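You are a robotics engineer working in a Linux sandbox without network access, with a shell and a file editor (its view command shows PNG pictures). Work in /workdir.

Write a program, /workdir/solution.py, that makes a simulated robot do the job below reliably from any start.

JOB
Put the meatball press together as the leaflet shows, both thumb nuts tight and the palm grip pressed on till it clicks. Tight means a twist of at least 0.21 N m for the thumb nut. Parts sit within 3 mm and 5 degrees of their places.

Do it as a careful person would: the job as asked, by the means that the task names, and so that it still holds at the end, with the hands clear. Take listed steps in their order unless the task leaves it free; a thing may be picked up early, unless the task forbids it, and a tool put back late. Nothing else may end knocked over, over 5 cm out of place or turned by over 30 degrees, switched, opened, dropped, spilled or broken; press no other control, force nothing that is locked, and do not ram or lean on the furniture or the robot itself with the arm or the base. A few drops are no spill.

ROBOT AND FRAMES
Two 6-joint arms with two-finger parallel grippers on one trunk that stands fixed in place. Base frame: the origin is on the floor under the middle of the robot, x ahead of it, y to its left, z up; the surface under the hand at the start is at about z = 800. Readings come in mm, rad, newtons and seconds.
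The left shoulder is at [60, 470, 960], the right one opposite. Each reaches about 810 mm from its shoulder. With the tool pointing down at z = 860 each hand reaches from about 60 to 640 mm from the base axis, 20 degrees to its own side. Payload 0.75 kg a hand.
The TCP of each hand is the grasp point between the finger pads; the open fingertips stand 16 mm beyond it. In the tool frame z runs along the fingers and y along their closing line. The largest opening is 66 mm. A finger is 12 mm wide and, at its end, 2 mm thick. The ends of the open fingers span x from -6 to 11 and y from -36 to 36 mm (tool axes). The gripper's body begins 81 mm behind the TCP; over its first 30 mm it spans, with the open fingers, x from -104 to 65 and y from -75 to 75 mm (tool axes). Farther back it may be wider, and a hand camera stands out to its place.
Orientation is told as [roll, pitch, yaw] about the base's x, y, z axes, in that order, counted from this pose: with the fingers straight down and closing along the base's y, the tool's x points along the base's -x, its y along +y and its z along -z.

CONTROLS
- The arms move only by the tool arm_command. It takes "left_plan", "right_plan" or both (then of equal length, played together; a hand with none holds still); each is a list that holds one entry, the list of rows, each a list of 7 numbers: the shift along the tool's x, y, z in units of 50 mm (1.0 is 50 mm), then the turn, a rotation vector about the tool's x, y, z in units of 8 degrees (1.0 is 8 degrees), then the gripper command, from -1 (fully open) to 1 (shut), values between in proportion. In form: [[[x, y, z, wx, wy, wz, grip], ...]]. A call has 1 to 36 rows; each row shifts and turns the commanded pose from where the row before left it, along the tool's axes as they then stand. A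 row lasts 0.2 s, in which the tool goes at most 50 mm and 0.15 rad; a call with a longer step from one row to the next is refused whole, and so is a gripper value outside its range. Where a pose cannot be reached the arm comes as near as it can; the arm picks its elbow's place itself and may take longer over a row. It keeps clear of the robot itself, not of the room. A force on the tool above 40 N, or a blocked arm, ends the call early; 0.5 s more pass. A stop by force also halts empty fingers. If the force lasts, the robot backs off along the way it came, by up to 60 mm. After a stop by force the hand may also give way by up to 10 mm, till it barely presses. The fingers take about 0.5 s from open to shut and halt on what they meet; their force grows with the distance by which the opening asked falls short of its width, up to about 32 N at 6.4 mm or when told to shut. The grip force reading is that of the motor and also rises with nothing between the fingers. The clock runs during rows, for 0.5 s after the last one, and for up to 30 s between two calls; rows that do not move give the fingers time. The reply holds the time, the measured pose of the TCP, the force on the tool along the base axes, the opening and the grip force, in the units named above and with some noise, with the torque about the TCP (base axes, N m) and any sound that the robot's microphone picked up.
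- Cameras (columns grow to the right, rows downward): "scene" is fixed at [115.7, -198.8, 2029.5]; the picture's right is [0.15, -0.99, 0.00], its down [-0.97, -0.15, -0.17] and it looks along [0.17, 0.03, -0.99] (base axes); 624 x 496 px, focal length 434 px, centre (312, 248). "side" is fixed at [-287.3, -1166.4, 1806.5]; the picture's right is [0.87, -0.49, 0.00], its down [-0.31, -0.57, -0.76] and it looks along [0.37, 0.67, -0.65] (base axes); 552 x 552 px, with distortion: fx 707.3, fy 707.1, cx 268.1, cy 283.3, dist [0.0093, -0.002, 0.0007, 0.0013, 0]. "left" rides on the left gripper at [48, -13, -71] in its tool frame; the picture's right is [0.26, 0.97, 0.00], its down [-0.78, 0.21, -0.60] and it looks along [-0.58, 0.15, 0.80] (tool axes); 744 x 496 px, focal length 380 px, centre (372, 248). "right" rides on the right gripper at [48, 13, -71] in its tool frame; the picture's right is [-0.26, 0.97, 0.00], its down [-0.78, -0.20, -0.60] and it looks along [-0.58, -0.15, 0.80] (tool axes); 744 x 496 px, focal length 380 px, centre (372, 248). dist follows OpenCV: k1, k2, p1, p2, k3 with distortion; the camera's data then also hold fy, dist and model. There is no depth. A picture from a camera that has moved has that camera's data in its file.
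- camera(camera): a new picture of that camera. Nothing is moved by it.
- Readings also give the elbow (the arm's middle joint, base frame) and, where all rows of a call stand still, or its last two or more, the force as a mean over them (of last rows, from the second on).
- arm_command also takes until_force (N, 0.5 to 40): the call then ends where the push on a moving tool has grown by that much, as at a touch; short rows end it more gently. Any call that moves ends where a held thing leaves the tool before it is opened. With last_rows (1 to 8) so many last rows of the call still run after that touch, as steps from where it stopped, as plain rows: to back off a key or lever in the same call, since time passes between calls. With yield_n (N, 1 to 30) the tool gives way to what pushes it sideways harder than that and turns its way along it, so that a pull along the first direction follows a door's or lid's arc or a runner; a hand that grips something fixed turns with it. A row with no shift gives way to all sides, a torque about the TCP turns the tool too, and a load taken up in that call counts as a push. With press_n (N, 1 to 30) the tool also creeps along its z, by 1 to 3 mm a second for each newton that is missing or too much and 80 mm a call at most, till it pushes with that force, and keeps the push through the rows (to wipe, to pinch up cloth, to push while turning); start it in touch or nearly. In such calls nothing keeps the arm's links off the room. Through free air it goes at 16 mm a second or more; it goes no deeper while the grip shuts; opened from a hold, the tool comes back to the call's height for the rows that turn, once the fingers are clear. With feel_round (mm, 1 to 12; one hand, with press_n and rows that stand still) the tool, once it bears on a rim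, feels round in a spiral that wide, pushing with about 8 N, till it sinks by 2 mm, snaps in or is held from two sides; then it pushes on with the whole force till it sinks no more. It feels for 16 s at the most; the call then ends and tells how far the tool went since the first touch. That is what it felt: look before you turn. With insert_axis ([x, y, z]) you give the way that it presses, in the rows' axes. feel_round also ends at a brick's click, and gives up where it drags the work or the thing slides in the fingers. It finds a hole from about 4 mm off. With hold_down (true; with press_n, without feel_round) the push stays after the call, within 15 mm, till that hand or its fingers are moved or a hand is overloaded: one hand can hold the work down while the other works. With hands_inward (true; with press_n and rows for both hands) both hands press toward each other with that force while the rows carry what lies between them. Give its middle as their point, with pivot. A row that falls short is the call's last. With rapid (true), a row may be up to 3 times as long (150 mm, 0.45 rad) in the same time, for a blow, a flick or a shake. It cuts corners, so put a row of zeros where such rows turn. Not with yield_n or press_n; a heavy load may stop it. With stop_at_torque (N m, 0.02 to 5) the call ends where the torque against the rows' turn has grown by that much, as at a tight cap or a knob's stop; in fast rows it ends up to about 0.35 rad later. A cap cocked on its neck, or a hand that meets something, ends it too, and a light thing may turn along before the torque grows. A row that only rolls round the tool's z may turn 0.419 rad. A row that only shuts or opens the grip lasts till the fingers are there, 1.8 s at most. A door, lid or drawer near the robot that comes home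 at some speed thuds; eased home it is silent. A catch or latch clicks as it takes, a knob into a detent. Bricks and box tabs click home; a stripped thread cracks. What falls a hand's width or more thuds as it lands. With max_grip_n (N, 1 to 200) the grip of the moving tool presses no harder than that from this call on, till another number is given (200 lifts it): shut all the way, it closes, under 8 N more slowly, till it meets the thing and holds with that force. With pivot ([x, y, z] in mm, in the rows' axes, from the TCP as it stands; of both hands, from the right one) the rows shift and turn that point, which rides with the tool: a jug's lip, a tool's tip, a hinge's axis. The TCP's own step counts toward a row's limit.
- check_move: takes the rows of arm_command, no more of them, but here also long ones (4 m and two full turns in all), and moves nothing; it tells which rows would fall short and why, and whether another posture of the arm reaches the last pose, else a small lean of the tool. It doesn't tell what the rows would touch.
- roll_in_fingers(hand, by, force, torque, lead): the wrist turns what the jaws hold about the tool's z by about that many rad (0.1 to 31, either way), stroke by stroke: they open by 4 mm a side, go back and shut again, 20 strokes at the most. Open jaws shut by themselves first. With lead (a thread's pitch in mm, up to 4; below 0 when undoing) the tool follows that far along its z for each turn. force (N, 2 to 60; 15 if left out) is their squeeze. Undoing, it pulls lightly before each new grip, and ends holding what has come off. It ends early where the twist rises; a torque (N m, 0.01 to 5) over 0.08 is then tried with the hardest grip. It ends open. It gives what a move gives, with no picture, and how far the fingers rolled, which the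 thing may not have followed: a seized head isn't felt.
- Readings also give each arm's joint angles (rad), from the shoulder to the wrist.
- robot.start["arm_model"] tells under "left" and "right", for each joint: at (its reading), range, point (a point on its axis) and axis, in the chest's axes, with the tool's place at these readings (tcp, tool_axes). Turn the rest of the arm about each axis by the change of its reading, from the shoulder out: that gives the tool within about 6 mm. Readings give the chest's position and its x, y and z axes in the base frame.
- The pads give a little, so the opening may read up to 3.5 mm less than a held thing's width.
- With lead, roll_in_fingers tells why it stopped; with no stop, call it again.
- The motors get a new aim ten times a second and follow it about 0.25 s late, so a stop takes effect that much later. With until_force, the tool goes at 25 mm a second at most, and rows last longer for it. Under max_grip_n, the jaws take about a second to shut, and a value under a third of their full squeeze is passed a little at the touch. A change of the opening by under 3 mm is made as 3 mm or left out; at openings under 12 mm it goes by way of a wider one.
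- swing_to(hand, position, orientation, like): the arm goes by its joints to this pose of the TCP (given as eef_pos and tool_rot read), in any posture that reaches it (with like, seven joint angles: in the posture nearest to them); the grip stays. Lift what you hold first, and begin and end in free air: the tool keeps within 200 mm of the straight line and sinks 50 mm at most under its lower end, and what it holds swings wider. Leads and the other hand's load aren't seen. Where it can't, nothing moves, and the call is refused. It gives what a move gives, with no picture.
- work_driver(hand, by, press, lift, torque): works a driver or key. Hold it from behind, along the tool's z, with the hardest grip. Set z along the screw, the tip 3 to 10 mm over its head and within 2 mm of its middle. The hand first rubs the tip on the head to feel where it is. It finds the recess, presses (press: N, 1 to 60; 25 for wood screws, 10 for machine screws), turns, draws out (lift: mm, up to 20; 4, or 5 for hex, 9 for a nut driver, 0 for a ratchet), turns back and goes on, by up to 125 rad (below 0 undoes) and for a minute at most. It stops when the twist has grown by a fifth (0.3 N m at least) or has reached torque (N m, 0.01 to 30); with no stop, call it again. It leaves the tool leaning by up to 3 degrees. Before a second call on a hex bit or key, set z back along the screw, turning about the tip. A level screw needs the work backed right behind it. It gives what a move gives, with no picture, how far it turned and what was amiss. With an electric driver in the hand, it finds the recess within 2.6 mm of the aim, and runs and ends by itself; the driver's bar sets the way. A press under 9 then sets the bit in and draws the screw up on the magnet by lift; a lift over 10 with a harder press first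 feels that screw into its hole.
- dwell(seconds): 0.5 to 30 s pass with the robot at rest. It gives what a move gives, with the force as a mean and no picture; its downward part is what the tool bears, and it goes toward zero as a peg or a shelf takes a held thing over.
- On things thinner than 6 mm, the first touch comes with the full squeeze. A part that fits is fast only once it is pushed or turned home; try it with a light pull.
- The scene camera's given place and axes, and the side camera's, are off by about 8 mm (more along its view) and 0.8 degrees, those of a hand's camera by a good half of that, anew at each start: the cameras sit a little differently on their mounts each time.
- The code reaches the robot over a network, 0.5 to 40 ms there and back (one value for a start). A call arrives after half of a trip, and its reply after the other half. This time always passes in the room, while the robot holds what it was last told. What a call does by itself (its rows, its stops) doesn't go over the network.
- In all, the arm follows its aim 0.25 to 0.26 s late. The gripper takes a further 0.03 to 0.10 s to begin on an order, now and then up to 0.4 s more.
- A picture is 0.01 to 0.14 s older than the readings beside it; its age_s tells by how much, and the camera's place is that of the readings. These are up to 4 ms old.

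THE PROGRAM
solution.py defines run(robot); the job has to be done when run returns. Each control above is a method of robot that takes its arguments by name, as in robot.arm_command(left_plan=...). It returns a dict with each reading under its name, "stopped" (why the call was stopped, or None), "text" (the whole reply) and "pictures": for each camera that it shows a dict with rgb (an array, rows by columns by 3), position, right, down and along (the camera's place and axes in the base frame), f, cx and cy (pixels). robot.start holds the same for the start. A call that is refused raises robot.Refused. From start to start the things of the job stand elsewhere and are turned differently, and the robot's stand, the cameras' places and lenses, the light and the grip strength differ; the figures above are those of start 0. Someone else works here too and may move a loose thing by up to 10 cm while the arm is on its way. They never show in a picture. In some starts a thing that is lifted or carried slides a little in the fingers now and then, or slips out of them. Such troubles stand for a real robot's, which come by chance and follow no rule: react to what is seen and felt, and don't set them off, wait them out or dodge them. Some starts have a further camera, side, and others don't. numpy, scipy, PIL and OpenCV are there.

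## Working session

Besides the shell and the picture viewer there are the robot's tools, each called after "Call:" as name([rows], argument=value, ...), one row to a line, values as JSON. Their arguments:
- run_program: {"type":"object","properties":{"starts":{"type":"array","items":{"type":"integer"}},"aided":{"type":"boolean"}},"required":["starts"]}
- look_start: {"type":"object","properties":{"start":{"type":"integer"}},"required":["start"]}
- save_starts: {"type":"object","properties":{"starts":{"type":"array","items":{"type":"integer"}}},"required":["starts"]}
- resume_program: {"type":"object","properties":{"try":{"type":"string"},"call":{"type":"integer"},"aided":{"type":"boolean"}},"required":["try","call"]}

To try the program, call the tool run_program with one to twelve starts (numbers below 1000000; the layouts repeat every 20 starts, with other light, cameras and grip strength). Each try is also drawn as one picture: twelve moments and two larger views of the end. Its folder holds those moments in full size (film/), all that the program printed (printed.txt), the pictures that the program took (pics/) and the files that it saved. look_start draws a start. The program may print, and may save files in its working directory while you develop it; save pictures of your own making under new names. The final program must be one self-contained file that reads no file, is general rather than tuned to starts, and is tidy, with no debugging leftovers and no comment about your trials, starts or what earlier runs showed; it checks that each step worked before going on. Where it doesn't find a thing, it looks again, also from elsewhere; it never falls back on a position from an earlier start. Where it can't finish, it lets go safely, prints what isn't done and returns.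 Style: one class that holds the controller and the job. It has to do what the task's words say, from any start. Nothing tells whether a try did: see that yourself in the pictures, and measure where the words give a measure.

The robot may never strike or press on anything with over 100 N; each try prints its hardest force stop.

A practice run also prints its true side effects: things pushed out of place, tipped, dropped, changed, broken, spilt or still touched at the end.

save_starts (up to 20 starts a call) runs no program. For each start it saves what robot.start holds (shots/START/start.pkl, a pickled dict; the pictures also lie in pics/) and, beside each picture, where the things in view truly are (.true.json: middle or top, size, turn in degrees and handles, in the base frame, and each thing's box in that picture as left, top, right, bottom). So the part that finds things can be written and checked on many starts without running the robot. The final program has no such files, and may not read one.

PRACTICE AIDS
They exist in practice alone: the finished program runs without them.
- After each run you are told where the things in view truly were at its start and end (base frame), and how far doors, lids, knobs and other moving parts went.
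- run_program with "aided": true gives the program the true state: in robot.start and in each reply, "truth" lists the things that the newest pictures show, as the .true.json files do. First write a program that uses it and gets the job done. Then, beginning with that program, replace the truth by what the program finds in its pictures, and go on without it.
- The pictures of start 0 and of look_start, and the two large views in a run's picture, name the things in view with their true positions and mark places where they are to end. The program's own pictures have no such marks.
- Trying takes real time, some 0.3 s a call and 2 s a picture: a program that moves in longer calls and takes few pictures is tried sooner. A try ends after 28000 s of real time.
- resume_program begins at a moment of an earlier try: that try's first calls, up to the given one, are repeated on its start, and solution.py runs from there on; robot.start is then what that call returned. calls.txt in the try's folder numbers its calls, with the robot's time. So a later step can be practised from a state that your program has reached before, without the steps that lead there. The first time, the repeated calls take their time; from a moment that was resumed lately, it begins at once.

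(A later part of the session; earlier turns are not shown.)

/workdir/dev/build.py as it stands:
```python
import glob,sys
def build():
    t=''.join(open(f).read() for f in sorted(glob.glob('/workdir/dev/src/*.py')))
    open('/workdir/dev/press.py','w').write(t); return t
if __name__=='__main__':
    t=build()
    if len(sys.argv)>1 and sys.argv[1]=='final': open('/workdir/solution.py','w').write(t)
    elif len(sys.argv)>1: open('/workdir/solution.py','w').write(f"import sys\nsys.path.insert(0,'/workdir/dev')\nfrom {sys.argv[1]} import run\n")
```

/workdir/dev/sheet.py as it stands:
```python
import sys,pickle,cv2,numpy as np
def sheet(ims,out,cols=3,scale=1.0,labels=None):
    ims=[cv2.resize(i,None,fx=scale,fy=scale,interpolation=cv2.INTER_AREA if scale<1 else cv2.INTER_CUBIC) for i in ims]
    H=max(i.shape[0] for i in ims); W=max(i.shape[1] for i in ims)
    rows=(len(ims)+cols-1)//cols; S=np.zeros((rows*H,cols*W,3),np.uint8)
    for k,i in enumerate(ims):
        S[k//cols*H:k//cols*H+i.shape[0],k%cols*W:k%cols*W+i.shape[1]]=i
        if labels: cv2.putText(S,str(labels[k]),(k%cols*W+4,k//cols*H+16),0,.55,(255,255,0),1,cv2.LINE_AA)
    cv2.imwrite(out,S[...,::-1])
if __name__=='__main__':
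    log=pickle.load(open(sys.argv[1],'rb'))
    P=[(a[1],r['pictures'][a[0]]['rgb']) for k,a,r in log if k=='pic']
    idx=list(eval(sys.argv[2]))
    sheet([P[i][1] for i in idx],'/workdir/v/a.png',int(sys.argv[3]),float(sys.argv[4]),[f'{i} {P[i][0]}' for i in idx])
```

```bash
cd /workdir/dev; export OPENBLAS_NUM_THREADS=1; cat off.py | head -50; ls ../runs | tail -15; python3 - <<'EOF'
import ast,builtins,symtable
src=open('press.py').read()
top=symtable.symtable(src,'p','exec')
g={s.get_name() for s in top.get_symbols() if s.is_assigned() or s.is_imported() or s.is_namespace()}
def walk(t):
    for s in t.get_symbols():
        if t.get_type()!='module' and s.is_global() and s.get_name() not in g and not hasattr(builtins,s.get_name()): print('undefined',t.get_name(),s.get_name())
        if t.get_type()=='function' and s.is_local() and s.is_assigned() and not s.is_referenced() and not s.is_parameter() and not any(s.get_name() in [x.get_name() for x in c.get_symbols()] for c in t.get_children()) and s.get_name()!='_': print('unused',t.get_name(),s.get_name())
    for c in t.get_children(): walk(c)
walk(top)
EOF
```

```text
"""offline replays of looks and finds of a run"""
from dev import *
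import glob,json
from sheet import sheet
class Run:
    def __init__(s,name):
        s.dir=glob.glob(f'/workdir/runs/{name}*')[0]; s.log=pickle.load(open(s.dir+'/log.pkl','rb'))
        cams=[e for e in s.log if e[1]=='camera']; files=sorted((f for f in glob.glob(s.dir+'/pics/*.png') if not os.path.basename(f).startswith('000')),key=lambda f:int(os.path.basename(f).split('_')[0]))
        files=files[len(files)-len(cams):]
        s.cam={e[0]:(e,f) for e,f in zip(cams,files)}
        assert all(f.endswith(e[2]['camera']+'.png') for e,f in s.cam.values()),'picture order'
        s.looks=sorted(int(f.split('_')[-1][:-4]) for f in glob.glob(s.dir+'/look_*.pkl'))
    def reply(s,n):
        e,f=s.cam[n]; h=e[2]['camera']; return {**e[3],'pictures':{h:{**e[3]['pictures'][h],'rgb':cv2.imread(f)[...,::-1].copy()}}}
    def rgb(s,n): return cv2.imread(s.cam[n][1])[...,::-1].copy()
    def robot(s,n):
        T=[e[3]['truth'] for e in s.log if e[0]<=n and e[3].get('truth')]
        r=Record(n=n-1,truth=T[-1] if T else [],start={'truth':T[0] if T else []})
        def camera(camera): r.n+=1; return s.reply(n)
        r.camera=camera; r.n=n-2
        def dwell(seconds): r.n+=1; return [e[3] for e in s.log if e[0]<n and 'time' in e[3]][-1]
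        r.dwell=dwell; return r
    def state(s,n,kind='look'):
        b,e=load_state(f'{s.dir}/{kind}_{n}.pkl',s.robot(n)); b.saving=False; return b,e
    def look(s,n):
        b,e=s.state(n); v=b.look(e.hand,*e.wanted); v.rgb=s.rgb(n); return b,e,v
    def find(s,n):
        b,e=s.state(n,'find'); views=[]
        if not hasattr(b,'changes'):
            b.changes=np.zeros(TABLE_GRID.shape[:2]); A=[k for k in s.cam if k<n and os.path.exists(f'{s.dir}/arrivals_{k}.pkl')]
            if A: c,_=s.state(max(A),'arrivals'); c.arrivals(); b.changes=c.changes
        for o in e.views:
            v=prepare(s.reply(o.n)['pictures'][o.hand]); v.__dict__.update(vars(o)); v.rgb=s.rgb(o.n); b.cover_fingers(v); v.eye=b.eye_pose(v.hand,v.angles); views.append(v)
        return b,e,views
def draw(view,fits,scale=1):
    im=cv2.resize((255*(view.rgb/255.)**.75).astype(np.uint8),None,fx=scale,fy=scale,interpolation=cv2.INTER_CUBIC)
    c,_=cv2.findContours(cv2.resize(view.free.astype(np.uint8),im.shape[1::-1],interpolation=0),cv2.RETR_LIST,cv2.CHAIN_APPROX_NONE); cv2.drawContours(im,c,-1,(120,0,120),1)
    for f in fits:
        if hasattr(f,'edges'):
            for u,w in zip(f.edges.pixels,f.shares):
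                cv2.circle(im,tuple((((u+.5)*scale-.5)*16).astype(int)),14,((0,255,0) if w>.2 else (255,0,255)) if getattr(f,'good',1) else ((255,128,0) if w>.2 else (255,0,0)),-1,cv2.LINE_AA,4)
    return im
if __name__=='__main__':
    # off.py RUN looks [crop px] [cols]
    R=Run(sys.argv[1]); ims=[]; ns=list(eval(sys.argv[2])); crop=int(sys.argv[3]) if len(sys.argv)>3 else 0
    for n in ns:
        b,e,v=R.look(n); fits=[i.fit for i in [b.base,b.board]+b.parts if hasattr(i,'fit') and (any(i is w for w in (*e.wanted,b.base,b.board)) or not i.hand and np.linalg.norm(i.pose[0]-v.eye[0])<330)]
        if crop:
            k=500/crop; im=draw(v,fits,k); w=e.wanted[0]; P,Q=b.pose_of(w); c=project(v,P+Q[:,2]*w.kind.height/2)*k
            ims.append(cv2.getRectSubPix(im,(500,500),tuple(map(float,c))))
031_start13
031_start14
031_start15
032_start11
032_start17
032_start18
032_start19
032_start2
032_start7
033_start20
033_start21
033_start24
033_start26
033_start29
033_start33
unused weight_torques axes
unused hand_balls x
unused finger_outline start
unused finger_outline end
unused finger_outline outward
unused align moved
unused contrast z
unused rate_picks wide
unused rate_placings position
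unused rate_placings axes
unused rate_placings loose
unused cover_fingers side
unused look eye
unused likely_places middle
unused likely_places poses
unused study hand
unused overview spots
unused bring entry
```

```bash
cd /workdir/dev; python3 build.py final; cp -r src src_035; cd ..; python3 -c "import solution; print(len(open('solution.py').read().split(chr(10))))"
```

```text
2007
```

Call:
run_program(starts=[100,101,102,103,104,105])

```text
start 100: the program ran to its end; ended at 2040 s after 1277 calls; force stops 0; side effects: none; picture: runs/034_start100/film.png
truly, at the start (base frame, mm): catch cup middle [357.0, 371.0, 827.0], turned 151.0 degrees; cradle plate middle [463.0, 184.0, 821.0], turned 174.0 degrees; brass die middle [424.0, -114.0, 822.0], turned -161.0 degrees; seal ring middle [398.0, -223.0, 819.0], turned -90.0 degrees; press barrel middle [407.0, -288.0, 838.0], turned -177.0 degrees; press plunger middle [278.0, -150.0, 863.0], turned 158.0 degrees; bridge bar middle [334.0, 217.0, 822.0], turned -90.0 degrees; short spacer middle [283.0, 370.0, 835.0], turned 48.0 degrees; long spacer middle [233.0, 393.0, 839.0], turned 22.0 degrees; short spacer middle [257.0, 262.0, 835.0], turned 59.0 degrees; long spacer middle [264.0, 218.0, 848.0], turned -136.0 degrees; thumb nut middle [317.0, -242.0, 816.0], turned -46.0 degrees; thumb nut middle [258.0, -75.0, 816.0], turned -68.0 degrees; palm grip middle [338.0, -354.0, 825.0], turned -45.0 degrees; press base middle [348.0, 12.0, 902.0], turned -90.0 degrees; draining board middle [348.0, 12.0, 812.0], turned -90.0 degrees
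truly, at the end (base frame, mm): catch cup middle [348.0, 11.0, 847.0], turned 61.0 degrees; cradle plate middle [348.0, 11.0, 888.0], turned -89.0 degrees; brass die middle [348.0, 13.0, 902.0], turned 119.0 degrees; seal ring middle [349.0, 12.0, 906.0], turned -118.0 degrees; press barrel middle [348.0, 13.0, 938.0], turned -98.0 degrees; press plunger middle [349.0, 12.0, 970.0], turned 166.0 degrees; bridge bar middle [348.0, 12.0, 973.0], turned -90.0 degrees; short spacer middle [347.0, 74.0, 855.0], turned -146.0 degrees; long spacer middle [347.0, 74.0, 928.0], turned 92.0 degrees; short spacer middle [348.0, -51.0, 855.0], turned -169.0 degrees; long spacer middle [347.0, -51.0, 928.0], turned 164.0 degrees; thumb nut middle [348.0, -50.0, 985.0], turned 165.0 degrees; thumb nut middle [348.0, 74.0, 985.0], turned -125.0 degrees; palm grip middle [349.0, 12.0, 1026.0], turned 86.0 degrees; meatball press leaflet middle [353.0, -618.0, 933.0], turned -90.0 degrees; black meatball middle [537.0, 399.0, 815.0], turned -148.0 degrees
The press is put together.

start 101: the program ran to its end; ended at 2069 s after 1321 calls; force stops 0; side effects: none; picture: runs/034_start101/film.png
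truly, at the start (base frame, mm): catch cup middle [448.0, 408.0, 827.0], turned -90.0 degrees; cradle plate middle [460.0, 267.0, 824.0], turned -90.0 degrees; brass die middle [448.0, -88.0, 822.0], turned -90.0 degrees; seal ring middle [448.0, -173.0, 819.0], turned -90.0 degrees; press barrel middle [448.0, -263.0, 838.0], turned -90.0 degrees; press plunger middle [320.0, -126.0, 863.0], turned -19.0 degrees; bridge bar middle [384.0, 267.0, 822.0], turned -90.0 degrees; short spacer middle [281.0, 366.0, 826.0], turned 76.0 degrees; long spacer middle [387.0, 426.0, 848.0], turned -138.0 degrees; short spacer middle [384.0, 383.0, 835.0], turned -95.0 degrees; long spacer middle [331.0, 177.0, 848.0], turned -110.0 degrees; thumb nut middle [282.0, -190.0, 810.0], turned 32.0 degrees; thumb nut middle [348.0, -221.0, 816.0], turned -90.0 degrees; palm grip middle [388.0, -299.0, 825.0], turned -7.0 degrees; press base middle [398.0, 62.0, 902.0], turned -90.0 degrees; draining board middle [398.0, 62.0, 812.0], turned -90.0 degrees
truly, at the end (base frame, mm): catch cup middle [398.0, 62.0, 847.0], turned 30.0 degrees; cradle plate middle [398.0, 62.0, 888.0], turned -90.0 degrees; brass die middle [399.0, 62.0, 902.0], turned 161.0 degrees; seal ring middle [399.0, 63.0, 906.0], turned -95.0 degrees; press barrel middle [399.0, 63.0, 938.0], turned 46.0 degrees; press plunger middle [399.0, 62.0, 970.0], turned -11.0 degrees; bridge bar middle [398.0, 61.0, 973.0], turned -90.0 degrees; short spacer middle [398.0, 124.0, 855.0], turned -129.0 degrees; long spacer middle [398.0, 125.0, 928.0], turned 8.0 degrees; short spacer middle [398.0, -1.0, 855.0], turned -172.0 degrees; long spacer middle [398.0, 0.0, 928.0], turned -158.0 degrees; thumb nut middle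 [398.0, 0.0, 985.0], turned -130.0 degrees; thumb nut middle [398.0, 124.0, 985.0], turned -20.0 degrees; palm grip middle [399.0, 62.0, 1026.0], turned 136.0 degrees; meatball press leaflet middle [409.0, -566.0, 933.0], turned -88.0 degrees
The press is put together.

start 102: the program ran to its end; ended at 2138 s after 1423 calls; force stops 0; side effects: none; picture: runs/034_start102/film.png
truly, at the start (base frame, mm): catch cup middle [520.0, 296.0, 827.0], turned -32.0 degrees; cradle plate middle [561.0, 63.0, 818.0], turned 79.0 degrees; brass die middle [515.0, -183.0, 822.0], turned 116.0 degrees; seal ring middle [498.0, -273.0, 819.0], turned -90.0 degrees; press barrel middle [508.0, -396.0, 838.0], turned 98.0 degrees; press plunger middle [398.0, -188.0, 863.0], turned -90.0 degrees; bridge bar middle [434.0, 167.0, 822.0], turned -90.0 degrees; short spacer middle [367.0, 15.0, 835.0], turned -104.0 degrees; long spacer middle [438.0, 330.0, 848.0], turned -78.0 degrees; short spacer middle [477.0, 232.0, 835.0], turned 159.0 degrees; long spacer middle [384.0, 138.0, 848.0], turned 155.0 degrees; thumb nut middle [332.0, -275.0, 810.0], turned 38.0 degrees; thumb nut middle [417.0, -300.0, 816.0], turned -4.0 degrees; palm grip middle [441.0, -384.0, 825.0], turned -89.0 degrees; press base middle [448.0, -38.0, 902.0], turned -90.0 degrees; draining board middle [448.0, -38.0, 812.0], turned -90.0 degrees
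truly, at the end (base frame, mm): catch cup middle [446.0, -41.0, 847.0], turned -105.0 degrees; cradle plate middle [447.0, -39.0, 888.0], turned 92.0 degrees; brass die middle [448.0, -39.0, 902.0], turned 46.0 degrees; seal ring middle [448.0, -40.0, 906.0], turned -170.0 degrees; press barrel middle [447.0, -40.0, 938.0], turned -171.0 degrees; press plunger middle [447.0, -39.0, 970.0], turned -12.0 degrees; bridge bar middle [447.0, -40.0, 973.0], turned -88.0 degrees; short spacer middle [444.0, 21.0, 855.0], turned -108.0 degrees; long spacer middle [447.0, -102.0, 928.0], turned -160.0 degrees; short spacer middle [448.0, -103.0, 855.0], turned -113.0 degrees; long spacer middle [444.0, 22.0, 928.0], turned 90.0 degrees; thumb nut middle [448.0, -102.0, 985.0], turned -145.0 degrees; thumb nut middle [444.0, 22.0, 985.0], turned 45.0 degrees; palm grip middle [447.0, -39.0, 1026.0], turned 28.0 degrees; meatball press leaflet middle [474.0, -664.0, 933.0], turned -90.0 degrees
truly, parts that move: power key slides from 0 (shut) to 1 (open) mm: -0 at the start, -0 to -0 on the way, -0 at the end; tare key slides from 0 (shut) to 1 (open) mm: -0 at the start, -0 to -0 on the way, -0 at the end
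The press is put together.

start 103: the program ran to its end; ended at 2347 s after 1533 calls; force stops 0; side effects: none; picture: runs/034_start103/film.png
truly, at the start (base frame, mm): catch cup middle [548.0, 308.0, 827.0], turned -90.0 degrees; cradle plate middle [560.0, 167.0, 824.0], turned -90.0 degrees; brass die middle [563.0, -188.0, 822.0], turned 1.0 degrees; seal ring middle [548.0, -273.0, 819.0], turned -90.0 degrees; press barrel middle [574.0, -364.0, 838.0], turned 89.0 degrees; press plunger middle [489.0, -162.0, 863.0], turned 163.0 degrees; bridge bar middle [484.0, 167.0, 822.0], turned -90.0 degrees; short spacer middle [411.0, -17.0, 835.0], turned -20.0 degrees; long spacer middle [616.0, 240.0, 839.0], turned -92.0 degrees; short spacer middle [426.0, 291.0, 835.0], turned 111.0 degrees; long spacer middle [486.0, 295.0, 848.0], turned -121.0 degrees; thumb nut middle [418.0, -201.0, 816.0], turned 179.0 degrees; thumb nut middle [463.0, -267.0, 816.0], turned 166.0 degrees; palm grip middle [448.0, -386.0, 825.0], turned -90.0 degrees; meatball press leaflet middle [499.0, -663.0, 933.0], turned -94.0 degrees; press base middle [498.0, -38.0, 902.0], turned -90.0 degrees
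truly, at the end (base frame, mm): catch cup middle [499.0, -37.0, 847.0], turned -3.0 degrees; cradle plate middle [499.0, -38.0, 888.0], turned -90.0 degrees; brass die middle [500.0, -37.0, 902.0], turned -64.0 degrees; seal ring middle [500.0, -37.0, 906.0], turned 170.0 degrees; press barrel middle [500.0, -37.0, 938.0], turned 162.0 degrees; press plunger middle [500.0, -37.0, 970.0], turned 78.0 degrees; bridge bar middle [499.0, -37.0, 973.0], turned -89.0 degrees; short spacer middle [499.0, 24.0, 855.0], turned -27.0 degrees; long spacer middle [498.0, 24.0, 928.0], turned -138.0 degrees; short spacer middle [499.0, -99.0, 855.0], turned 0.0 degrees; long spacer middle [499.0, -100.0, 928.0], turned -47.0 degrees; thumb nut middle [498.0, 24.0, 985.0], turned -131.0 degrees; thumb nut middle [500.0, -100.0, 985.0], turned -134.0 degrees; palm grip middle [500.0, -37.0, 1026.0], turned 39.0 degrees; meatball press leaflet middle [499.0, -663.0, 933.0], turned -94.0 degrees
The press is put together.

start 104: the program ran to its end; ended at 2037 s after 1280 calls; force stops 0; side effects: none; picture: runs/034_start104/film.png
truly, at the start (base frame, mm): catch cup middle [422.0, 406.0, 827.0], turned 36.0 degrees; cradle plate middle [410.0, 267.0, 824.0], turned -90.0 degrees; brass die middle [398.0, -88.0, 822.0], turned -90.0 degrees; seal ring middle [398.0, -173.0, 819.0], turned -90.0 degrees; press barrel middle [335.0, -270.0, 838.0], turned -30.0 degrees; press plunger middle [301.0, -60.0, 863.0], turned 75.0 degrees; bridge bar middle [334.0, 267.0, 822.0], turned -90.0 degrees; short spacer middle [467.0, 103.0, 826.0], turned 156.0 degrees; long spacer middle [289.0, 326.0, 848.0], turned -77.0 degrees; short spacer middle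 [337.0, 410.0, 835.0], turned 124.0 degrees; long spacer middle [281.0, 405.0, 848.0], turned -115.0 degrees; thumb nut middle [298.0, -158.0, 816.0], turned -90.0 degrees; thumb nut middle [266.0, -203.0, 816.0], turned -173.0 degrees; palm grip middle [259.0, -272.0, 825.0], turned 20.0 degrees; press base middle [348.0, 62.0, 902.0], turned -90.0 degrees; draining board middle [348.0, 62.0, 812.0], turned -90.0 degrees
truly, at the end (base frame, mm): catch cup middle [348.0, 63.0, 847.0], turned 126.0 degrees; cradle plate middle [348.0, 63.0, 888.0], turned -90.0 degrees; brass die middle [349.0, 64.0, 902.0], turned 143.0 degrees; seal ring middle [349.0, 64.0, 906.0], turned -116.0 degrees; press barrel middle [349.0, 65.0, 938.0], turned 94.0 degrees; press plunger middle [349.0, 64.0, 970.0], turned 12.0 degrees; bridge bar middle [348.0, 63.0, 973.0], turned -90.0 degrees; short spacer middle [349.0, 0.0, 855.0], turned -122.0 degrees; long spacer middle [349.0, 124.0, 928.0], turned -81.0 degrees; short spacer middle [348.0, 124.0, 855.0], turned 110.0 degrees; long spacer middle [349.0, 0.0, 928.0], turned -6.0 degrees; thumb nut middle [349.0, 124.0, 985.0], turned -99.0 degrees; thumb nut middle [349.0, 0.0, 985.0], turned 28.0 degrees; palm grip middle [349.0, 64.0, 1026.0], turned 158.0 degrees; meatball press leaflet middle [353.0, -568.0, 933.0], turned -90.0 degrees; black meatball middle [535.0, 393.0, 814.0], turned 53.0 degrees
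truly, parts that move: power key slides from 0 (shut) to 1 (open) mm: -0 at the start, -0 to -0 on the way, -0 at the end; tare key slides from 0 (shut) to 1 (open) mm: -0 at the start, -0 to -0 on the way, -0 at the end
The press is put together.

start 105: the program ran to its end; ended at 2077 s after 1239 calls; force stops 0; side effects: none; picture: runs/034_start105/film.png
truly, at the start (base frame, mm): catch cup middle [378.0, 306.0, 827.0], turned -176.0 degrees; cradle plate middle [410.0, 167.0, 824.0], turned -90.0 degrees; brass die middle [328.0, -308.0, 822.0], turned 16.0 degrees; seal ring middle [398.0, -273.0, 819.0], turned -90.0 degrees; press barrel middle [405.0, -399.0, 838.0], turned 83.0 degrees; press plunger middle [267.0, -188.0, 863.0], turned -94.0 degrees; bridge bar middle [334.0, 167.0, 822.0], turned -90.0 degrees; short spacer middle [292.0, 231.0, 835.0], turned 138.0 degrees; long spacer middle [434.0, 366.0, 839.0], turned -19.0 degrees; short spacer middle [266.0, 312.0, 835.0], turned -35.0 degrees; long spacer middle [320.0, 324.0, 848.0], turned -25.0 degrees; thumb nut middle [437.0, -115.0, 816.0], turned 35.0 degrees; thumb nut middle [257.0, -244.0, 816.0], turned -82.0 degrees; palm grip middle [263.0, -383.0, 825.0], turned 127.0 degrees; press base middle [348.0, -38.0, 902.0], turned -90.0 degrees; draining board middle [348.0, -38.0, 812.0], turned -90.0 degrees
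truly, at the end (base frame, mm): catch cup middle [347.0, -38.0, 847.0], turned 94.0 degrees; cradle plate middle [349.0, -39.0, 888.0], turned -90.0 degrees; brass die middle [349.0, -38.0, 902.0], turned 102.0 degrees; seal ring middle [349.0, -37.0, 906.0], turned 160.0 degrees; press barrel middle [349.0, -38.0, 938.0], turned -148.0 degrees; press plunger middle [349.0, -38.0, 970.0], turned -124.0 degrees; bridge bar middle [349.0, -38.0, 973.0], turned -90.0 degrees; short spacer middle [348.0, 24.0, 855.0], turned -37.0 degrees; long spacer middle [349.0, 24.0, 928.0], turned 135.0 degrees; short spacer middle [348.0, -101.0, 855.0], turned -144.0 degrees; long spacer middle [348.0, -101.0, 928.0], turned 83.0 degrees; thumb nut middle [348.0, -100.0, 985.0], turned -96.0 degrees; thumb nut middle [349.0, 24.0, 985.0], turned -16.0 degrees; palm grip middle [349.0, -38.0, 1026.0], turned -90.0 degrees; meatball press leaflet middle [359.0, -669.0, 933.0], turned -91.0 degrees; zip bag of flour middle [543.0, -380.0, 828.0], turned -76.0 degrees
truly, parts that move: light key slides from 0 (shut) to 1 (open) mm: -0 at the start, -0 to -0 on the way, -0 at the end; tare key slides from 0 (shut) to 1 (open) mm: -0 at the start, -0 to -0 on the way, -0 at the end; power key slides from 0 (shut) to 1 (open) mm: -0 at the start, -0 to -0 on the way, -0 at the end
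Trouble: the barrel is not where it was
The press is put together.
```

```bash
cd /workdir; ls runs/034_start104 runs/034_start104/film; ls runs/034_start104/pics | tail -4; cat dev/t_end.py; cp runs/034_start104/film.png v/a.png
```

```text
runs/034_start104:
calls.txt
film
film.png
pics
printed.txt
solution.py

runs/034_start104/film:
00_0s.png
01_42s.png
02_132s.png
03_183s.png
04_305s.png
05_474s.png
06_722s.png
07_939s.png
08_1165s.png
09_1363s.png
10_1677s.png
11_2037s.png
921_left.json
921_left.png
976_left.json
976_left.png
import glob,pickle,numpy as np,sys
from press import spin
S={'catch cup':0,'cradle plate':0,'brass die':0,'seal ring':0,'press barrel':0,'press plunger':0,'bridge bar':0,'palm grip':0,'short spacer':62,'long spacer':62,'thumb nut':62}
for spec in sys.argv[1:]:
  for d in sorted(glob.glob(f'/workdir/runs/{spec}*')):
    if 'put together' not in open(d+'/trace.txt').read(): continue
    log=pickle.load(open(d+'/log.pkl','rb')); T=[e[3]['truth'] for e in log if e[3].get('truth')]; out={}
    for t in T:
        b=[x for x in t if x['name']=='press base']
        for k,y in S.items() if b else ():
            c=[(np.subtract(x['centre'],b[0]['centre'])@spin(2,np.radians(b[0]['yaw']+90)),x['tilt']) for x in t if x['name']==k]
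            if c: out[k]=max([(r[0],abs(r[1])-y if y else r[1],tl) for r,tl in c],key=lambda v:np.hypot(*v[:2]))
    print(d.split('/')[-1][:11].ljust(11),*[f'{k.split()[-1][:4]}({v[0]:.0f},{v[1]:.0f})'.replace('-0','0')+(f't{v[2]}' if v[2]%180>1 else '')+('*' if np.hypot(*v[:2])>2.4 else '') for k,v in ((k,out[k]) for k in S)])
```

View /workdir/v/a.png

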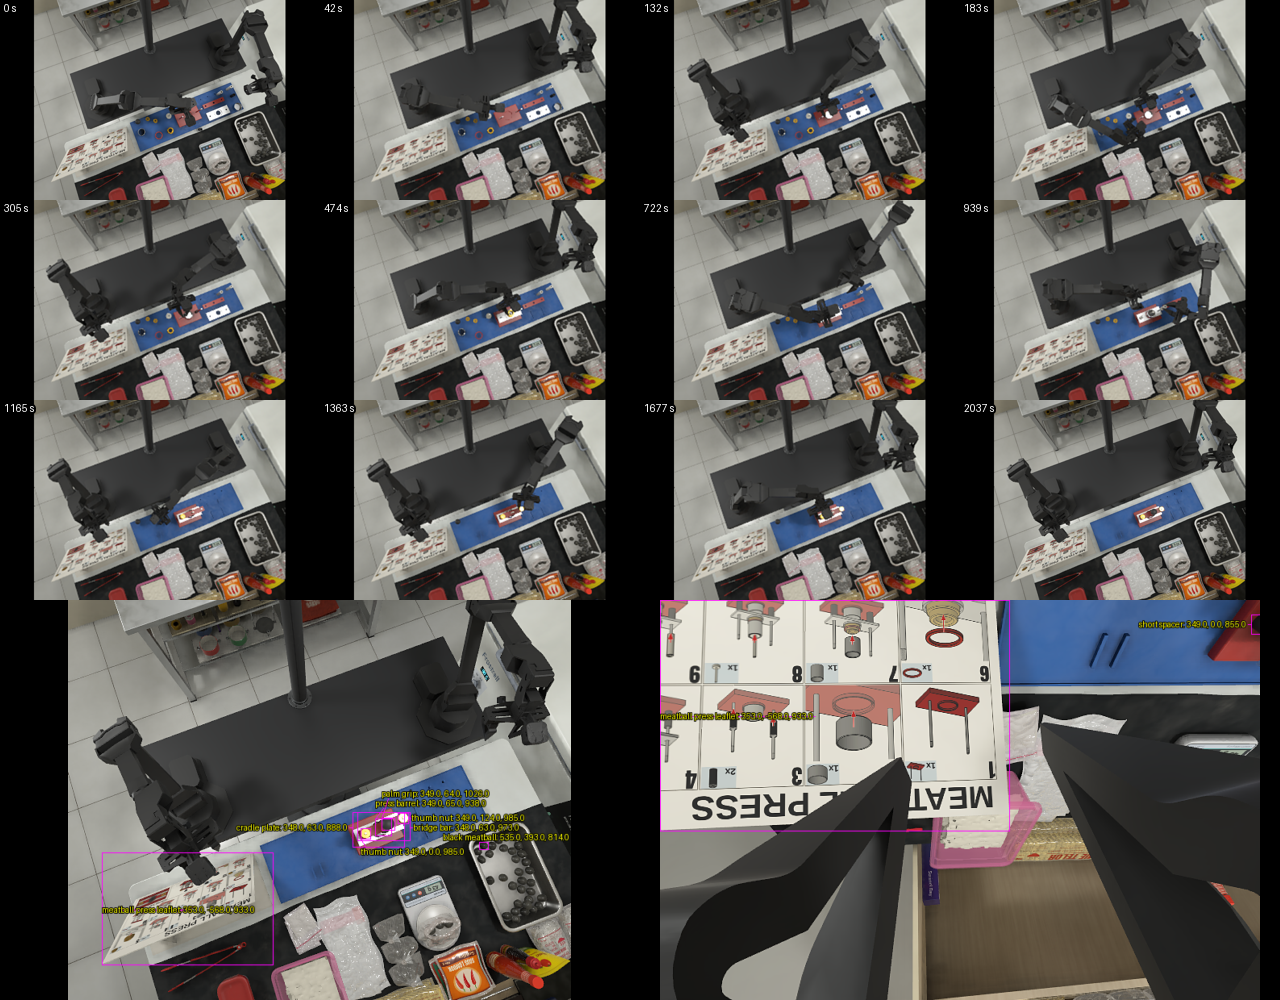

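Call:
run_program(starts=[106,107,108,109,110,111])

```text
start 106: the program ran to its end; ended at 2084 s after 1347 calls; force stops 0; side effects: none; picture: runs/035_start106/film.png
truly, at the start (base frame, mm): catch cup middle [463.0, 319.0, 827.0], turned -122.0 degrees; cradle plate middle [460.0, 167.0, 824.0], turned -90.0 degrees; brass die middle [416.0, -182.0, 822.0], turned -159.0 degrees; seal ring middle [448.0, -273.0, 819.0], turned -90.0 degrees; press barrel middle [431.0, -369.0, 838.0], turned -78.0 degrees; press plunger middle [348.0, -188.0, 863.0], turned -90.0 degrees; bridge bar middle [384.0, 167.0, 822.0], turned -90.0 degrees; short spacer middle [313.0, -58.0, 835.0], turned -98.0 degrees; long spacer middle [318.0, 170.0, 848.0], turned 25.0 degrees; short spacer middle [328.0, 240.0, 835.0], turned -111.0 degrees; long spacer middle [356.0, 301.0, 848.0], turned 130.0 degrees; thumb nut middle [339.0, -284.0, 816.0], turned -117.0 degrees; thumb nut middle [394.0, -256.0, 816.0], turned -173.0 degrees; palm grip middle [328.0, -407.0, 825.0], turned 9.0 degrees; press base middle [398.0, -38.0, 902.0], turned -90.0 degrees; black meatball middle [585.0, 293.0, 814.0], turned 53.0 degrees
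truly, at the end (base frame, mm): catch cup middle [397.0, -38.0, 847.0], turned -12.0 degrees; cradle plate middle [398.0, -37.0, 888.0], turned -90.0 degrees; brass die middle [399.0, -38.0, 902.0], turned 76.0 degrees; seal ring middle [399.0, -37.0, 906.0], turned 168.0 degrees; press barrel middle [399.0, -37.0, 938.0], turned 11.0 degrees; press plunger middle [399.0, -37.0, 970.0], turned 174.0 degrees; bridge bar middle [398.0, -38.0, 973.0], turned -90.0 degrees; short spacer middle [399.0, 25.0, 855.0], turned -61.0 degrees; long spacer middle [399.0, -99.0, 928.0], turned -4.0 degrees; short spacer middle [398.0, -101.0, 855.0], turned -118.0 degrees; long spacer middle [399.0, 24.0, 928.0], turned 178.0 degrees; thumb nut middle [398.0, 24.0, 985.0], turned 107.0 degrees; thumb nut middle [399.0, -100.0, 985.0], turned 100.0 degrees; palm grip middle [399.0, -37.0, 1026.0], turned 140.0 degrees; meatball press leaflet middle [411.0, -659.0, 933.0], turned -89.0 degrees
The press is put together.

start 107: the program ran to its end; ended at 2077 s after 1308 calls; force stops 0; side effects: none; picture: runs/035_start107/film.png
truly, at the start (base frame, mm): catch cup middle [398.0, 308.0, 827.0], turned -90.0 degrees; cradle plate middle [410.0, 167.0, 824.0], turned -90.0 degrees; brass die middle [425.0, -186.0, 822.0], turned 23.0 degrees; seal ring middle [398.0, -273.0, 819.0], turned -90.0 degrees; press barrel middle [379.0, -348.0, 838.0], turned -148.0 degrees; press plunger middle [278.0, -163.0, 863.0], turned 65.0 degrees; bridge bar middle [334.0, 167.0, 822.0], turned -90.0 degrees; short spacer middle [334.0, -182.0, 835.0], turned -72.0 degrees; long spacer middle [231.0, 104.0, 839.0], turned -102.0 degrees; short spacer middle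 [330.0, 333.0, 835.0], turned 45.0 degrees; long spacer middle [344.0, 275.0, 848.0], turned 59.0 degrees; thumb nut middle [232.0, 0.0, 810.0], turned -105.0 degrees; thumb nut middle [261.0, -311.0, 816.0], turned -123.0 degrees; palm grip middle [298.0, -386.0, 825.0], turned -90.0 degrees; press base middle [348.0, -38.0, 902.0], turned -90.0 degrees; draining board middle [348.0, -38.0, 812.0], turned -90.0 degrees
truly, at the end (base frame, mm): catch cup middle [348.0, -39.0, 847.0], turned 39.0 degrees; cradle plate middle [349.0, -38.0, 888.0], turned -90.0 degrees; brass die middle [349.0, -37.0, 902.0], turned -102.0 degrees; seal ring middle [350.0, -37.0, 906.0], turned 160.0 degrees; press barrel middle [349.0, -36.0, 938.0], turned 22.0 degrees; press plunger middle [349.0, -38.0, 970.0], turned 68.0 degrees; bridge bar middle [348.0, -39.0, 973.0], turned -90.0 degrees; short spacer middle [348.0, 24.0, 855.0], turned 155.0 degrees; long spacer middle [349.0, 23.0, 928.0], turned -62.0 degrees; short spacer middle [348.0, -101.0, 855.0], turned 158.0 degrees; long spacer middle [349.0, -101.0, 928.0], turned -3.0 degrees; thumb nut middle [348.0, 24.0, 985.0], turned -72.0 degrees; thumb nut middle [349.0, -100.0, 985.0], turned -12.0 degrees; palm grip middle [349.0, -39.0, 1027.0], turned 52.0 degrees; meatball press leaflet middle [350.0, -658.0, 933.0], turned -89.0 degrees; zip bag of flour middle [543.0, -380.0, 828.0], turned -76.0 degrees
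The press is put together.

start 108: the program ran to its end; ended at 2001 s after 1268 calls; force stops 0; side effects: none; picture: runs/035_start108/film.png
truly, at the start (base frame, mm): catch cup middle [398.0, 358.0, 827.0], turned -90.0 degrees; cradle plate middle [410.0, 217.0, 824.0], turned -90.0 degrees; brass die middle [398.0, -138.0, 822.0], turned -90.0 degrees; seal ring middle [398.0, -223.0, 819.0], turned -90.0 degrees; press barrel middle [380.0, -330.0, 838.0], turned -73.0 degrees; press plunger middle [326.0, -131.0, 863.0], turned -149.0 degrees; bridge bar middle [334.0, 217.0, 822.0], turned -90.0 degrees; short spacer middle [267.0, -10.0, 835.0], turned -118.0 degrees; long spacer middle [258.0, 179.0, 848.0], turned -22.0 degrees; short spacer middle [292.0, 368.0, 835.0], turned 88.0 degrees; long spacer middle [267.0, 131.0, 848.0], turned 136.0 degrees; thumb nut middle [318.0, -285.0, 816.0], turned -173.0 degrees; thumb nut middle [465.0, -222.0, 810.0], turned 168.0 degrees; palm grip middle [264.0, -267.0, 825.0], turned 174.0 degrees; press base middle [348.0, 12.0, 902.0], turned -90.0 degrees; draining board middle [348.0, 12.0, 812.0], turned -90.0 degrees
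truly, at the end (base frame, mm): catch cup middle [348.0, 12.0, 847.0], turned 29.0 degrees; cradle plate middle [348.0, 12.0, 888.0], turned -90.0 degrees; brass die middle [349.0, 13.0, 902.0], turned 146.0 degrees; seal ring middle [349.0, 14.0, 906.0], turned -117.0 degrees; press barrel middle [349.0, 14.0, 938.0], turned 16.0 degrees; press plunger middle [349.0, 12.0, 970.0], turned 172.0 degrees; bridge bar middle [348.0, 11.0, 973.0], turned -90.0 degrees; short spacer middle [349.0, -49.0, 855.0], turned -114.0 degrees; long spacer middle [349.0, 74.0, 928.0], turned -8.0 degrees; short spacer middle [349.0, 74.0, 855.0], turned 110.0 degrees; long spacer middle [348.0, -50.0, 928.0], turned 104.0 degrees; thumb nut middle [349.0, 74.0, 985.0], turned -76.0 degrees; thumb nut middle [349.0, -50.0, 985.0], turned 152.0 degrees; palm grip middle [349.0, 11.0, 1027.0], turned -108.0 degrees; meatball press leaflet middle [367.0, -616.0, 933.0], turned -89.0 degrees; zip bag of flour middle [543.0, -330.0, 828.0], turned -76.0 degrees
The press is put together.

start 109: the program ran to its end; ended at 2259 s after 1495 calls; force stops 0; side effects: none; picture: runs/035_start109/film.png
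truly, at the start (base frame, mm): catch cup middle [465.0, 411.0, 827.0], turned 117.0 degrees; cradle plate middle [510.0, 267.0, 824.0], turned -90.0 degrees; brass die middle [468.0, -87.0, 822.0], turned -5.0 degrees; seal ring middle [498.0, -173.0, 819.0], turned -90.0 degrees; press barrel middle [513.0, -273.0, 838.0], turned 35.0 degrees; press plunger middle [398.0, -88.0, 863.0], turned -90.0 degrees; bridge bar middle [434.0, 267.0, 822.0], turned -90.0 degrees; short spacer middle [329.0, 59.0, 826.0], turned 67.0 degrees; long spacer middle [394.0, 406.0, 848.0], turned -90.0 degrees; short spacer middle [372.0, 325.0, 835.0], turned 11.0 degrees; long spacer middle [365.0, 280.0, 848.0], turned -16.0 degrees; thumb nut middle [439.0, -200.0, 816.0], turned 126.0 degrees; thumb nut middle [332.0, -95.0, 810.0], turned 153.0 degrees; palm grip middle [426.0, -259.0, 825.0], turned 167.0 degrees; press base middle [448.0, 62.0, 902.0], turned -90.0 degrees; draining board middle [448.0, 62.0, 812.0], turned -90.0 degrees
truly, at the end (base frame, mm): catch cup middle [448.0, 63.0, 847.0], turned -132.0 degrees; cradle plate middle [448.0, 63.0, 888.0], turned -90.0 degrees; brass die middle [449.0, 63.0, 902.0], turned -101.0 degrees; seal ring middle [449.0, 63.0, 906.0], turned -22.0 degrees; press barrel middle [449.0, 64.0, 938.0], turned 172.0 degrees; press plunger middle [449.0, 62.0, 970.0], turned -77.0 degrees; bridge bar middle [449.0, 61.0, 973.0], turned -90.0 degrees; short spacer middle [448.0, 0.0, 855.0], turned 23.0 degrees; long spacer middle [449.0, 123.0, 928.0], turned 65.0 degrees; short spacer middle [448.0, 124.0, 855.0], turned -164.0 degrees; long spacer middle [448.0, 0.0, 928.0], turned -90.0 degrees; thumb nut middle [448.0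, 124.0, 985.0], turned 124.0 degrees; thumb nut middle [449.0, 0.0, 985.0], turned -46.0 degrees; palm grip middle [449.0, 62.0, 1026.0], turned -55.0 degrees; meatball press leaflet middle [448.0, -566.0, 933.0], turned -87.0 degrees
The press is put together.

start 110: the program ran to its end; ended at 2071 s after 1307 calls; force stops 0; side effects: none; picture: runs/035_start110/film.png
truly, at the start (base frame, mm): catch cup middle [498.0, 358.0, 827.0], turned -90.0 degrees; cradle plate middle [510.0, 217.0, 824.0], turned -90.0 degrees; brass die middle [498.0, -127.0, 822.0], turned -135.0 degrees; seal ring middle [498.0, -223.0, 819.0], turned -90.0 degrees; press barrel middle [430.0, -345.0, 838.0], turned -84.0 degrees; press plunger middle [398.0, -138.0, 863.0], turned -90.0 degrees; bridge bar middle [434.0, 217.0, 822.0], turned -90.0 degrees; short spacer middle [369.0, 112.0, 835.0], turned -175.0 degrees; long spacer middle [406.0, 358.0, 848.0], turned -120.0 degrees; short spacer middle [359.0, 155.0, 835.0], turned 180.0 degrees; long spacer middle [357.0, 196.0, 848.0], turned 159.0 degrees; thumb nut middle [369.0, -198.0, 816.0], turned 100.0 degrees; thumb nut middle [564.0, -227.0, 810.0], turned -94.0 degrees; palm grip middle [368.0, -298.0, 825.0], turned -176.0 degrees; press base middle [448.0, 12.0, 902.0], turned -90.0 degrees; draining board middle [448.0, 12.0, 812.0], turned -90.0 degrees
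truly, at the end (base frame, mm): catch cup middle [447.0, 12.0, 847.0], turned -172.0 degrees; cradle plate middle [448.0, 12.0, 888.0], turned -90.0 degrees; brass die middle [449.0, 12.0, 902.0], turned 140.0 degrees; seal ring middle [450.0, 12.0, 906.0], turned 176.0 degrees; press barrel middle [450.0, 13.0, 938.0], turned 6.0 degrees; press plunger middle [450.0, 13.0, 970.0], turned -75.0 degrees; bridge bar middle [449.0, 12.0, 973.0], turned -90.0 degrees; short spacer middle [448.0, 74.0, 855.0], turned 158.0 degrees; long spacer middle [449.0, -51.0, 928.0], turned 171.0 degrees; short spacer middle [448.0, -49.0, 855.0], turned 131.0 degrees; long spacer middle [449.0, 74.0, 928.0], turned 89.0 degrees; thumb nut middle [449.0, 74.0, 985.0], turned 11.0 degrees; thumb nut middle [449.0, -50.0, 985.0], turned -78.0 degrees; palm grip middle [450.0, 13.0, 1026.0], turned -97.0 degrees; meatball press leaflet middle [448.0, -608.0, 933.0], turned -88.0 degrees
The press is put together.

start 111: the program ran to its end; ended at 2803 s after 1455 calls; force stops 0; side effects: press nut0 on the floor; picture: runs/035_start111/film.png
truly, at the start (base frame, mm): catch cup middle [448.0, 358.0, 827.0], turned -90.0 degrees; cradle plate middle [460.0, 217.0, 824.0], turned -90.0 degrees; brass die middle [375.0, -220.0, 822.0], turned 56.0 degrees; seal ring middle [448.0, -223.0, 819.0], turned -90.0 degrees; press barrel middle [450.0, -349.0, 838.0], turned -150.0 degrees; press plunger middle [390.0, -153.0, 863.0], turned 0.0 degrees; bridge bar middle [384.0, 217.0, 822.0], turned -90.0 degrees; short spacer middle [280.0, 140.0, 826.0], turned -97.0 degrees; long spacer middle [374.0, 330.0, 848.0], turned -23.0 degrees; short spacer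 middle [315.0, 193.0, 835.0], turned -176.0 degrees; long spacer middle [309.0, 331.0, 848.0], turned -113.0 degrees; thumb nut middle [518.0, -40.0, 807.0], turned -153.0 degrees; thumb nut middle [315.0, -267.0, 816.0], turned 3.0 degrees; palm grip middle [348.0, -336.0, 825.0], turned -90.0 degrees; press base middle [398.0, 12.0, 902.0], turned -90.0 degrees; draining board middle [398.0, 12.0, 812.0], turned -90.0 degrees
truly, at the end (base frame, mm): catch cup middle [400.0, 12.0, 847.0], turned 21.0 degrees; cradle plate middle [399.0, 13.0, 888.0], turned -90.0 degrees; brass die middle [400.0, 14.0, 902.0], turned -74.0 degrees; seal ring middle [400.0, 14.0, 906.0], turned -118.0 degrees; press barrel middle [399.0, 14.0, 938.0], turned -105.0 degrees; press plunger middle [398.0, 15.0, 970.0], turned -69.0 degrees; bridge bar middle [399.0, 14.0, 973.0], turned -89.0 degrees; short spacer middle [400.0, -48.0, 855.0], turned 76.0 degrees; long spacer middle [398.0, 76.0, 928.0], turned -22.0 degrees; short spacer middle [399.0, 75.0, 855.0], turned -148.0 degrees; long spacer middle [401.0, -48.0, 928.0], turned 4.0 degrees; thumb nut middle [-19.0, -1664.0, 14.0], turned 56.0 degrees; thumb nut middle [400.0, -49.0, 993.0], turned -94.0 degrees; palm grip middle [348.0, -336.0, 825.0], turned -90.0 degrees; meatball press leaflet middle [396.0, -627.0, 933.0], turned -91.0 degrees
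truly, parts that move: light key slides from 0 (shut) to 1 (open) mm: -0 at the start, -0 to -0 on the way, -0 at the end
Trouble: the barrel is not where it was
Trouble: the right arm was stopped: stopped in row 5 (right hand): the held thing left the tool; the commanded pose is now the measured one
Trouble: the thumb nut is not in the fingers
Trouble: the thumb nut is not in the fingers
Trouble: the thumb nut is not where it was
Trouble: the thumb nut is not where it was
Trouble: the thumb nut is not in the fingers
Trouble: the thumb nut is not where it was
Trouble: the thumb nut is not where it was
Trouble: the thumb nut is not in the fingers
Giving up: a step went wrong 8 times
Not done: fitting the thumb nut, fitting the palm grip, tightening the thumb nuts
```

```bash
cd /workdir; d=runs/035_start111; grep -n -i -E "left the tool|thud|heard" $d/calls.txt | cut -c1-260 | head; sed -n 1,3p $d/calls.txt | cut -c1-300; wc -l $d/calls.txt; ls $d/film
```

```text
1 3.8 s arm_command
2 7.4 s arm_command
3 7.5 s camera
1455 runs/035_start111/calls.txt
00_0s.png
01_48s.png
02_191s.png
03_303s.png
04_466s.png
05_854s.png
06_1054s.png
07_1427s.png
08_1745s.png
09_1953s.png
10_2579s.png
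11_2803s.png
```

```bash
cd /workdir; d=runs/035_start111; awk '$2>1150 && $2<1560' $d/calls.txt | awk '{printf "%s:%s%s ", $1,$2,substr($4,1,1)}' | fold -w 200; echo; ls $d/pics | grep png | sort -n | wc -l; ls $d/pics | grep png | sort -n | tail -150 | tr '\n' ' '; cat dev/sheet.py; cat $d/pics/$(ls $d/pics | grep json | sort -n | tail -1)
```

```text
760:1151.0a 761:1155.0a 762:1156.1d 763:1156.1c 764:1157.4d 765:1157.4c 766:1162.0a 767:1163.1d 768:1163.1c 769:1164.4d 770:1164.4c 771:1168.2d 772:1169.2a 773:1170.1a 774:1171.0a 775:1172.0a 776:1172
.9a 777:1173.8a 778:1174.7a 779:1177.1a 780:1178.1d 781:1178.1c 782:1179.5d 783:1179.5c 784:1183.2d 785:1184.4a 786:1185.3a 787:1186.2a 788:1187.2a 789:1188.1a 790:1189.0a 791:1190.0a 792:1190.9a 793:
1191.9d 794:1191.9c 795:1193.1d 796:1193.1c 797:1196.9d 798:1199.2a 799:1200.2d 800:1200.3c 801:1201.4d 802:1201.5c 803:1204.9d 804:1205.9a 805:1206.8a 806:1207.7a 807:1208.7a 808:1209.6a 809:1210.5a 
810:1211.5a 811:1212.4a 812:1214.7a 813:1215.7d 814:1215.7c 815:1216.9d 816:1216.9c 817:1220.4a 818:1221.7a 819:1223.7a 820:1224.7d 821:1224.7c 822:1226.0d 823:1226.0c 824:1232.2a 825:1239.5a 826:1240
.5d 827:1240.5c 828:1241.7d 829:1242.6a 830:1244.8a 831:1245.8d 832:1245.8c 833:1247.1d 834:1248.0a 835:1249.5a 836:1251.5a 837:1252.5d 838:1252.5c 839:1265.0a 840:1269.1a 841:1270.1d 842:1270.1c 843:
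1271.3d 844:1271.3c 845:1275.0a 846:1276.0d 847:1276.0c 848:1277.1d 849:1277.2c 850:1280.4d 851:1281.4a 852:1282.3a 853:1283.2a 854:1284.2d 855:1284.3c 856:1285.4d 857:1285.4c 858:1288.5d 859:1289.4a 
860:1290.3a 861:1291.3a 862:1292.2a 863:1293.1a 864:1294.1a 865:1295.0a 866:1297.3a 867:1303.0a 868:1304.1d 869:1304.1c 870:1305.3d 871:1305.3c 872:1307.9a 873:1308.8a 874:1310.1a 875:1312.3a 876:1313
.3d 877:1313.3c 878:1314.7d 879:1314.7c 880:1328.2a 881:1331.9a 882:1332.9d 883:1333.0c 884:1334.2d 885:1335.2a 886:1336.1a 887:1338.2a 888:1339.2d 889:1339.2c 890:1340.6d 891:1341.5a 892:1343.2a 893:
1351.1a 894:1352.2a 895:1352.2c 896:1355.6a 897:1356.6d 898:1356.6c 899:1359.3a 900:1360.3d 901:1360.3c 902:1364.2a 903:1365.2d 904:1365.3c 905:1375.5a 906:1376.5d 907:1376.5c 908:1379.1a 909:1380.2d 
910:1380.2c 911:1384.2a 912:1385.2d 913:1385.2c 914:1395.0a 915:1396.0d 916:1396.1c 917:1398.5a 918:1399.6d 919:1399.6c 920:1403.2a 921:1404.2d 922:1404.2c 923:1426.7a 924:1427.8d 925:1427.8c 926:1430
.0a 927:1431.1d 928:1431.1c 929:1434.4a 930:1435.4d 931:1435.4c 932:1437.8a 933:1438.8d 934:1438.9c 935:1441.3a 936:1442.3d 937:1442.3c 938:1444.0a 939:1445.0d 940:1445.0c 941:1448.4a 942:1449.4d 943:
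1449.5c 944:1482.8a 945:1486.2a 946:1487.2d 947:1487.2c 948:1489.5a 949:1490.5d 950:1490.5c 951:1493.2a 952:1494.2d 953:1494.2c 954:1497.1a 955:1498.1d 956:1498.1c 957:1500.7a 958:1501.7d 959:1501.7c 
960:1503.3a 961:1504.3d 962:1504.3c 963:1507.9a 964:1509.0d 965:1509.0c 966:1543.7a 967:1544.7d 968:1544.8c 969:1546.0d 970:1547.0a 971:1549.1a 972:1550.1d 973:1550.1c 974:1551.4d 975:1552.4a 976:1553
.9a 977:1555.0a 978:1557.2a 
381
1041_right.png 1044_right.png 1047_right.png 1050_right.png 1053_right.png 1057_left.png 1060_left.png 1063_left.png 1066_left.png 1069_left.png 1072_left.png 1075_left.png 1079_left.png 1082_left.png 1085_left.png 1089_right.png 1092_right.png 1095_right.png 1098_right.png 1101_right.png 1104_right.png 1107_right.png 1111_right.png 1113_scene.png 1116_right.png 1119_right.png 1122_right.png 1125_right.png 1128_right.png 1131_right.png 1134_right.png 1137_right.png 1140_right.png 1143_right.png 1146_right.png 1149_right.png 1152_right.png 1156_right.png 1159_right.png 1162_right.png 1166_left.png 1169_left.png 1172_left.png 1175_left.png 1178_left.png 1181_left.png 1184_left.png 1188_left.png 1190_scene.png 1193_right.png 1196_right.png 1199_right.png 1202_right.png 1205_right.png 1208_right.png 1212_left.png 1215_left.png 1218_left.png 1221_left.png 1224_left.png 1227_left.png 1230_left.png 1233_left.png 1236_left.png 1239_left.png 1244_right.png 1247_right.png 1250_right.png 1253_right.png 1256_right.png 1259_right.png 1262_right.png 1265_right.png 1270_right.png 1280_scene.png 1283_right.png 1286_right.png 1289_right.png 1292_right.png 1295_right.png 1298_right.png 1301_right.png 1304_right.png 1307_right.png 1310_right.png 1313_right.png 1316_right.png 1319_right.png 1322_right.png 1325_right.png 1328_right.png 1333_left.png 1336_left.png 1339_left.png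 1342_left.png 1345_left.png 1348_left.png 1351_left.png 1354_left.png 1356_scene.png 1359_right.png 1362_right.png 1365_right.png 1368_right.png 1371_right.png 1374_right.png 1378_left.png 1381_left.png 1384_left.png 1387_left.png 1390_left.png 1393_left.png 1396_left.png 1399_left.png 1402_left.png 1405_left.png 1410_right.png 1413_right.png 1416_right.png 1419_right.png 1422_right.png 1425_right.png 1428_right.png 1431_right.png 1433_scene.png 1436_right.png 1439_right.png 1442_right.png 1445_right.png 1448_right.png 1451_right.png 1454_right.png 1457_right.png 1460_right.png 1463_right.png 1466_right.png 1469_right.png 1472_right.png 1475_right.png 1478_right.png 1481_right.png 1486_left.png 1489_left.png 1492_left.png 1495_left.png 1498_left.png 1501_left.png 1504_left.png 1507_left.png 1512_left.png import sys,pickle,cv2,numpy as np
def sheet(ims,out,cols=3,scale=1.0,labels=None):
    ims=[cv2.resize(i,None,fx=scale,fy=scale,interpolation=cv2.INTER_AREA if scale<1 else cv2.INTER_CUBIC) for i in ims]
    H=max(i.shape[0] for i in ims); W=max(i.shape[1] for i in ims)
    rows=(len(ims)+cols-1)//cols; S=np.zeros((rows*H,cols*W,3),np.uint8)
    for k,i in enumerate(ims):
        S[k//cols*H:k//cols*H+i.shape[0],k%cols*W:k%cols*W+i.shape[1]]=i
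        if labels: cv2.putText(S,str(labels[k]),(k%cols*W+4,k//cols*H+16),0,.55,(255,255,0),1,cv2.LINE_AA)
    cv2.imwrite(out,S[...,::-1])
if __name__=='__main__':
    log=pickle.load(open(sys.argv[1],'rb'))
    P=[(a[1],r['pictures'][a[0]]['rgb']) for k,a,r in log if k=='pic']
    idx=list(eval(sys.argv[2]))
    sheet([P[i][1] for i in idx],'/workdir/v/a.png',int(sys.argv[3]),float(sys.argv[4]),[f'{i} {P[i][0]}' for i in idx])
{"position": [437.5, 300.4, 856.6], "right": [-0.3231, 0.9464, -0.0068], "down": [0.3084, 0.1121, 0.9446], "along": [0.8947, 0.3031, -0.3281], "f": 379.6, "cx": 372.0, "cy": 248.0, "age_s": 0.034}
```

```bash
cd /workdir; d=runs/035_start111; ls $d/pics | grep png | sort -n | awk -F_ '$1>900 && $1<1045' | tr '\n' ' '; python3 - <<'EOF'
import sys,glob,cv2,os
sys.path.insert(0,'/workdir/dev')
from sheet import sheet
d='/workdir/runs/035_start111/pics/'
fs=sorted(glob.glob(d+'*.png'),key=lambda f:int(os.path.basename(f).split('_')[0]))
i=[k for k,f in enumerate(fs) if 'scene' in f and int(os.path.basename(f).split('_')[0])>800][0]
sel=fs[i-3:i+3]
sheet([cv2.imread(f)[...,::-1] for f in sel],'/workdir/v/a.png',3,.75,[os.path.basename(f) for f in sel])
EOF
```

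```text
901_right.png 907_left.png 909_right.png 922_left.png 924_right.png 930_left.png 932_right.png 936_right.png 942_right.png 948_scene.png 951_right.png 954_right.png 957_right.png 960_right.png 963_right.png 966_right.png 969_right.png 972_right.png 975_right.png 979_right.png 982_right.png 985_right.png 988_right.png 991_right.png 994_right.png 997_right.png 1001_left.png 1004_left.png 1007_left.png 1010_left.png 1013_left.png 1017_left.png 1020_left.png 1023_left.png 1028_left.png 1035_scene.png 1038_right.png 1041_right.png 1044_right.png 
```

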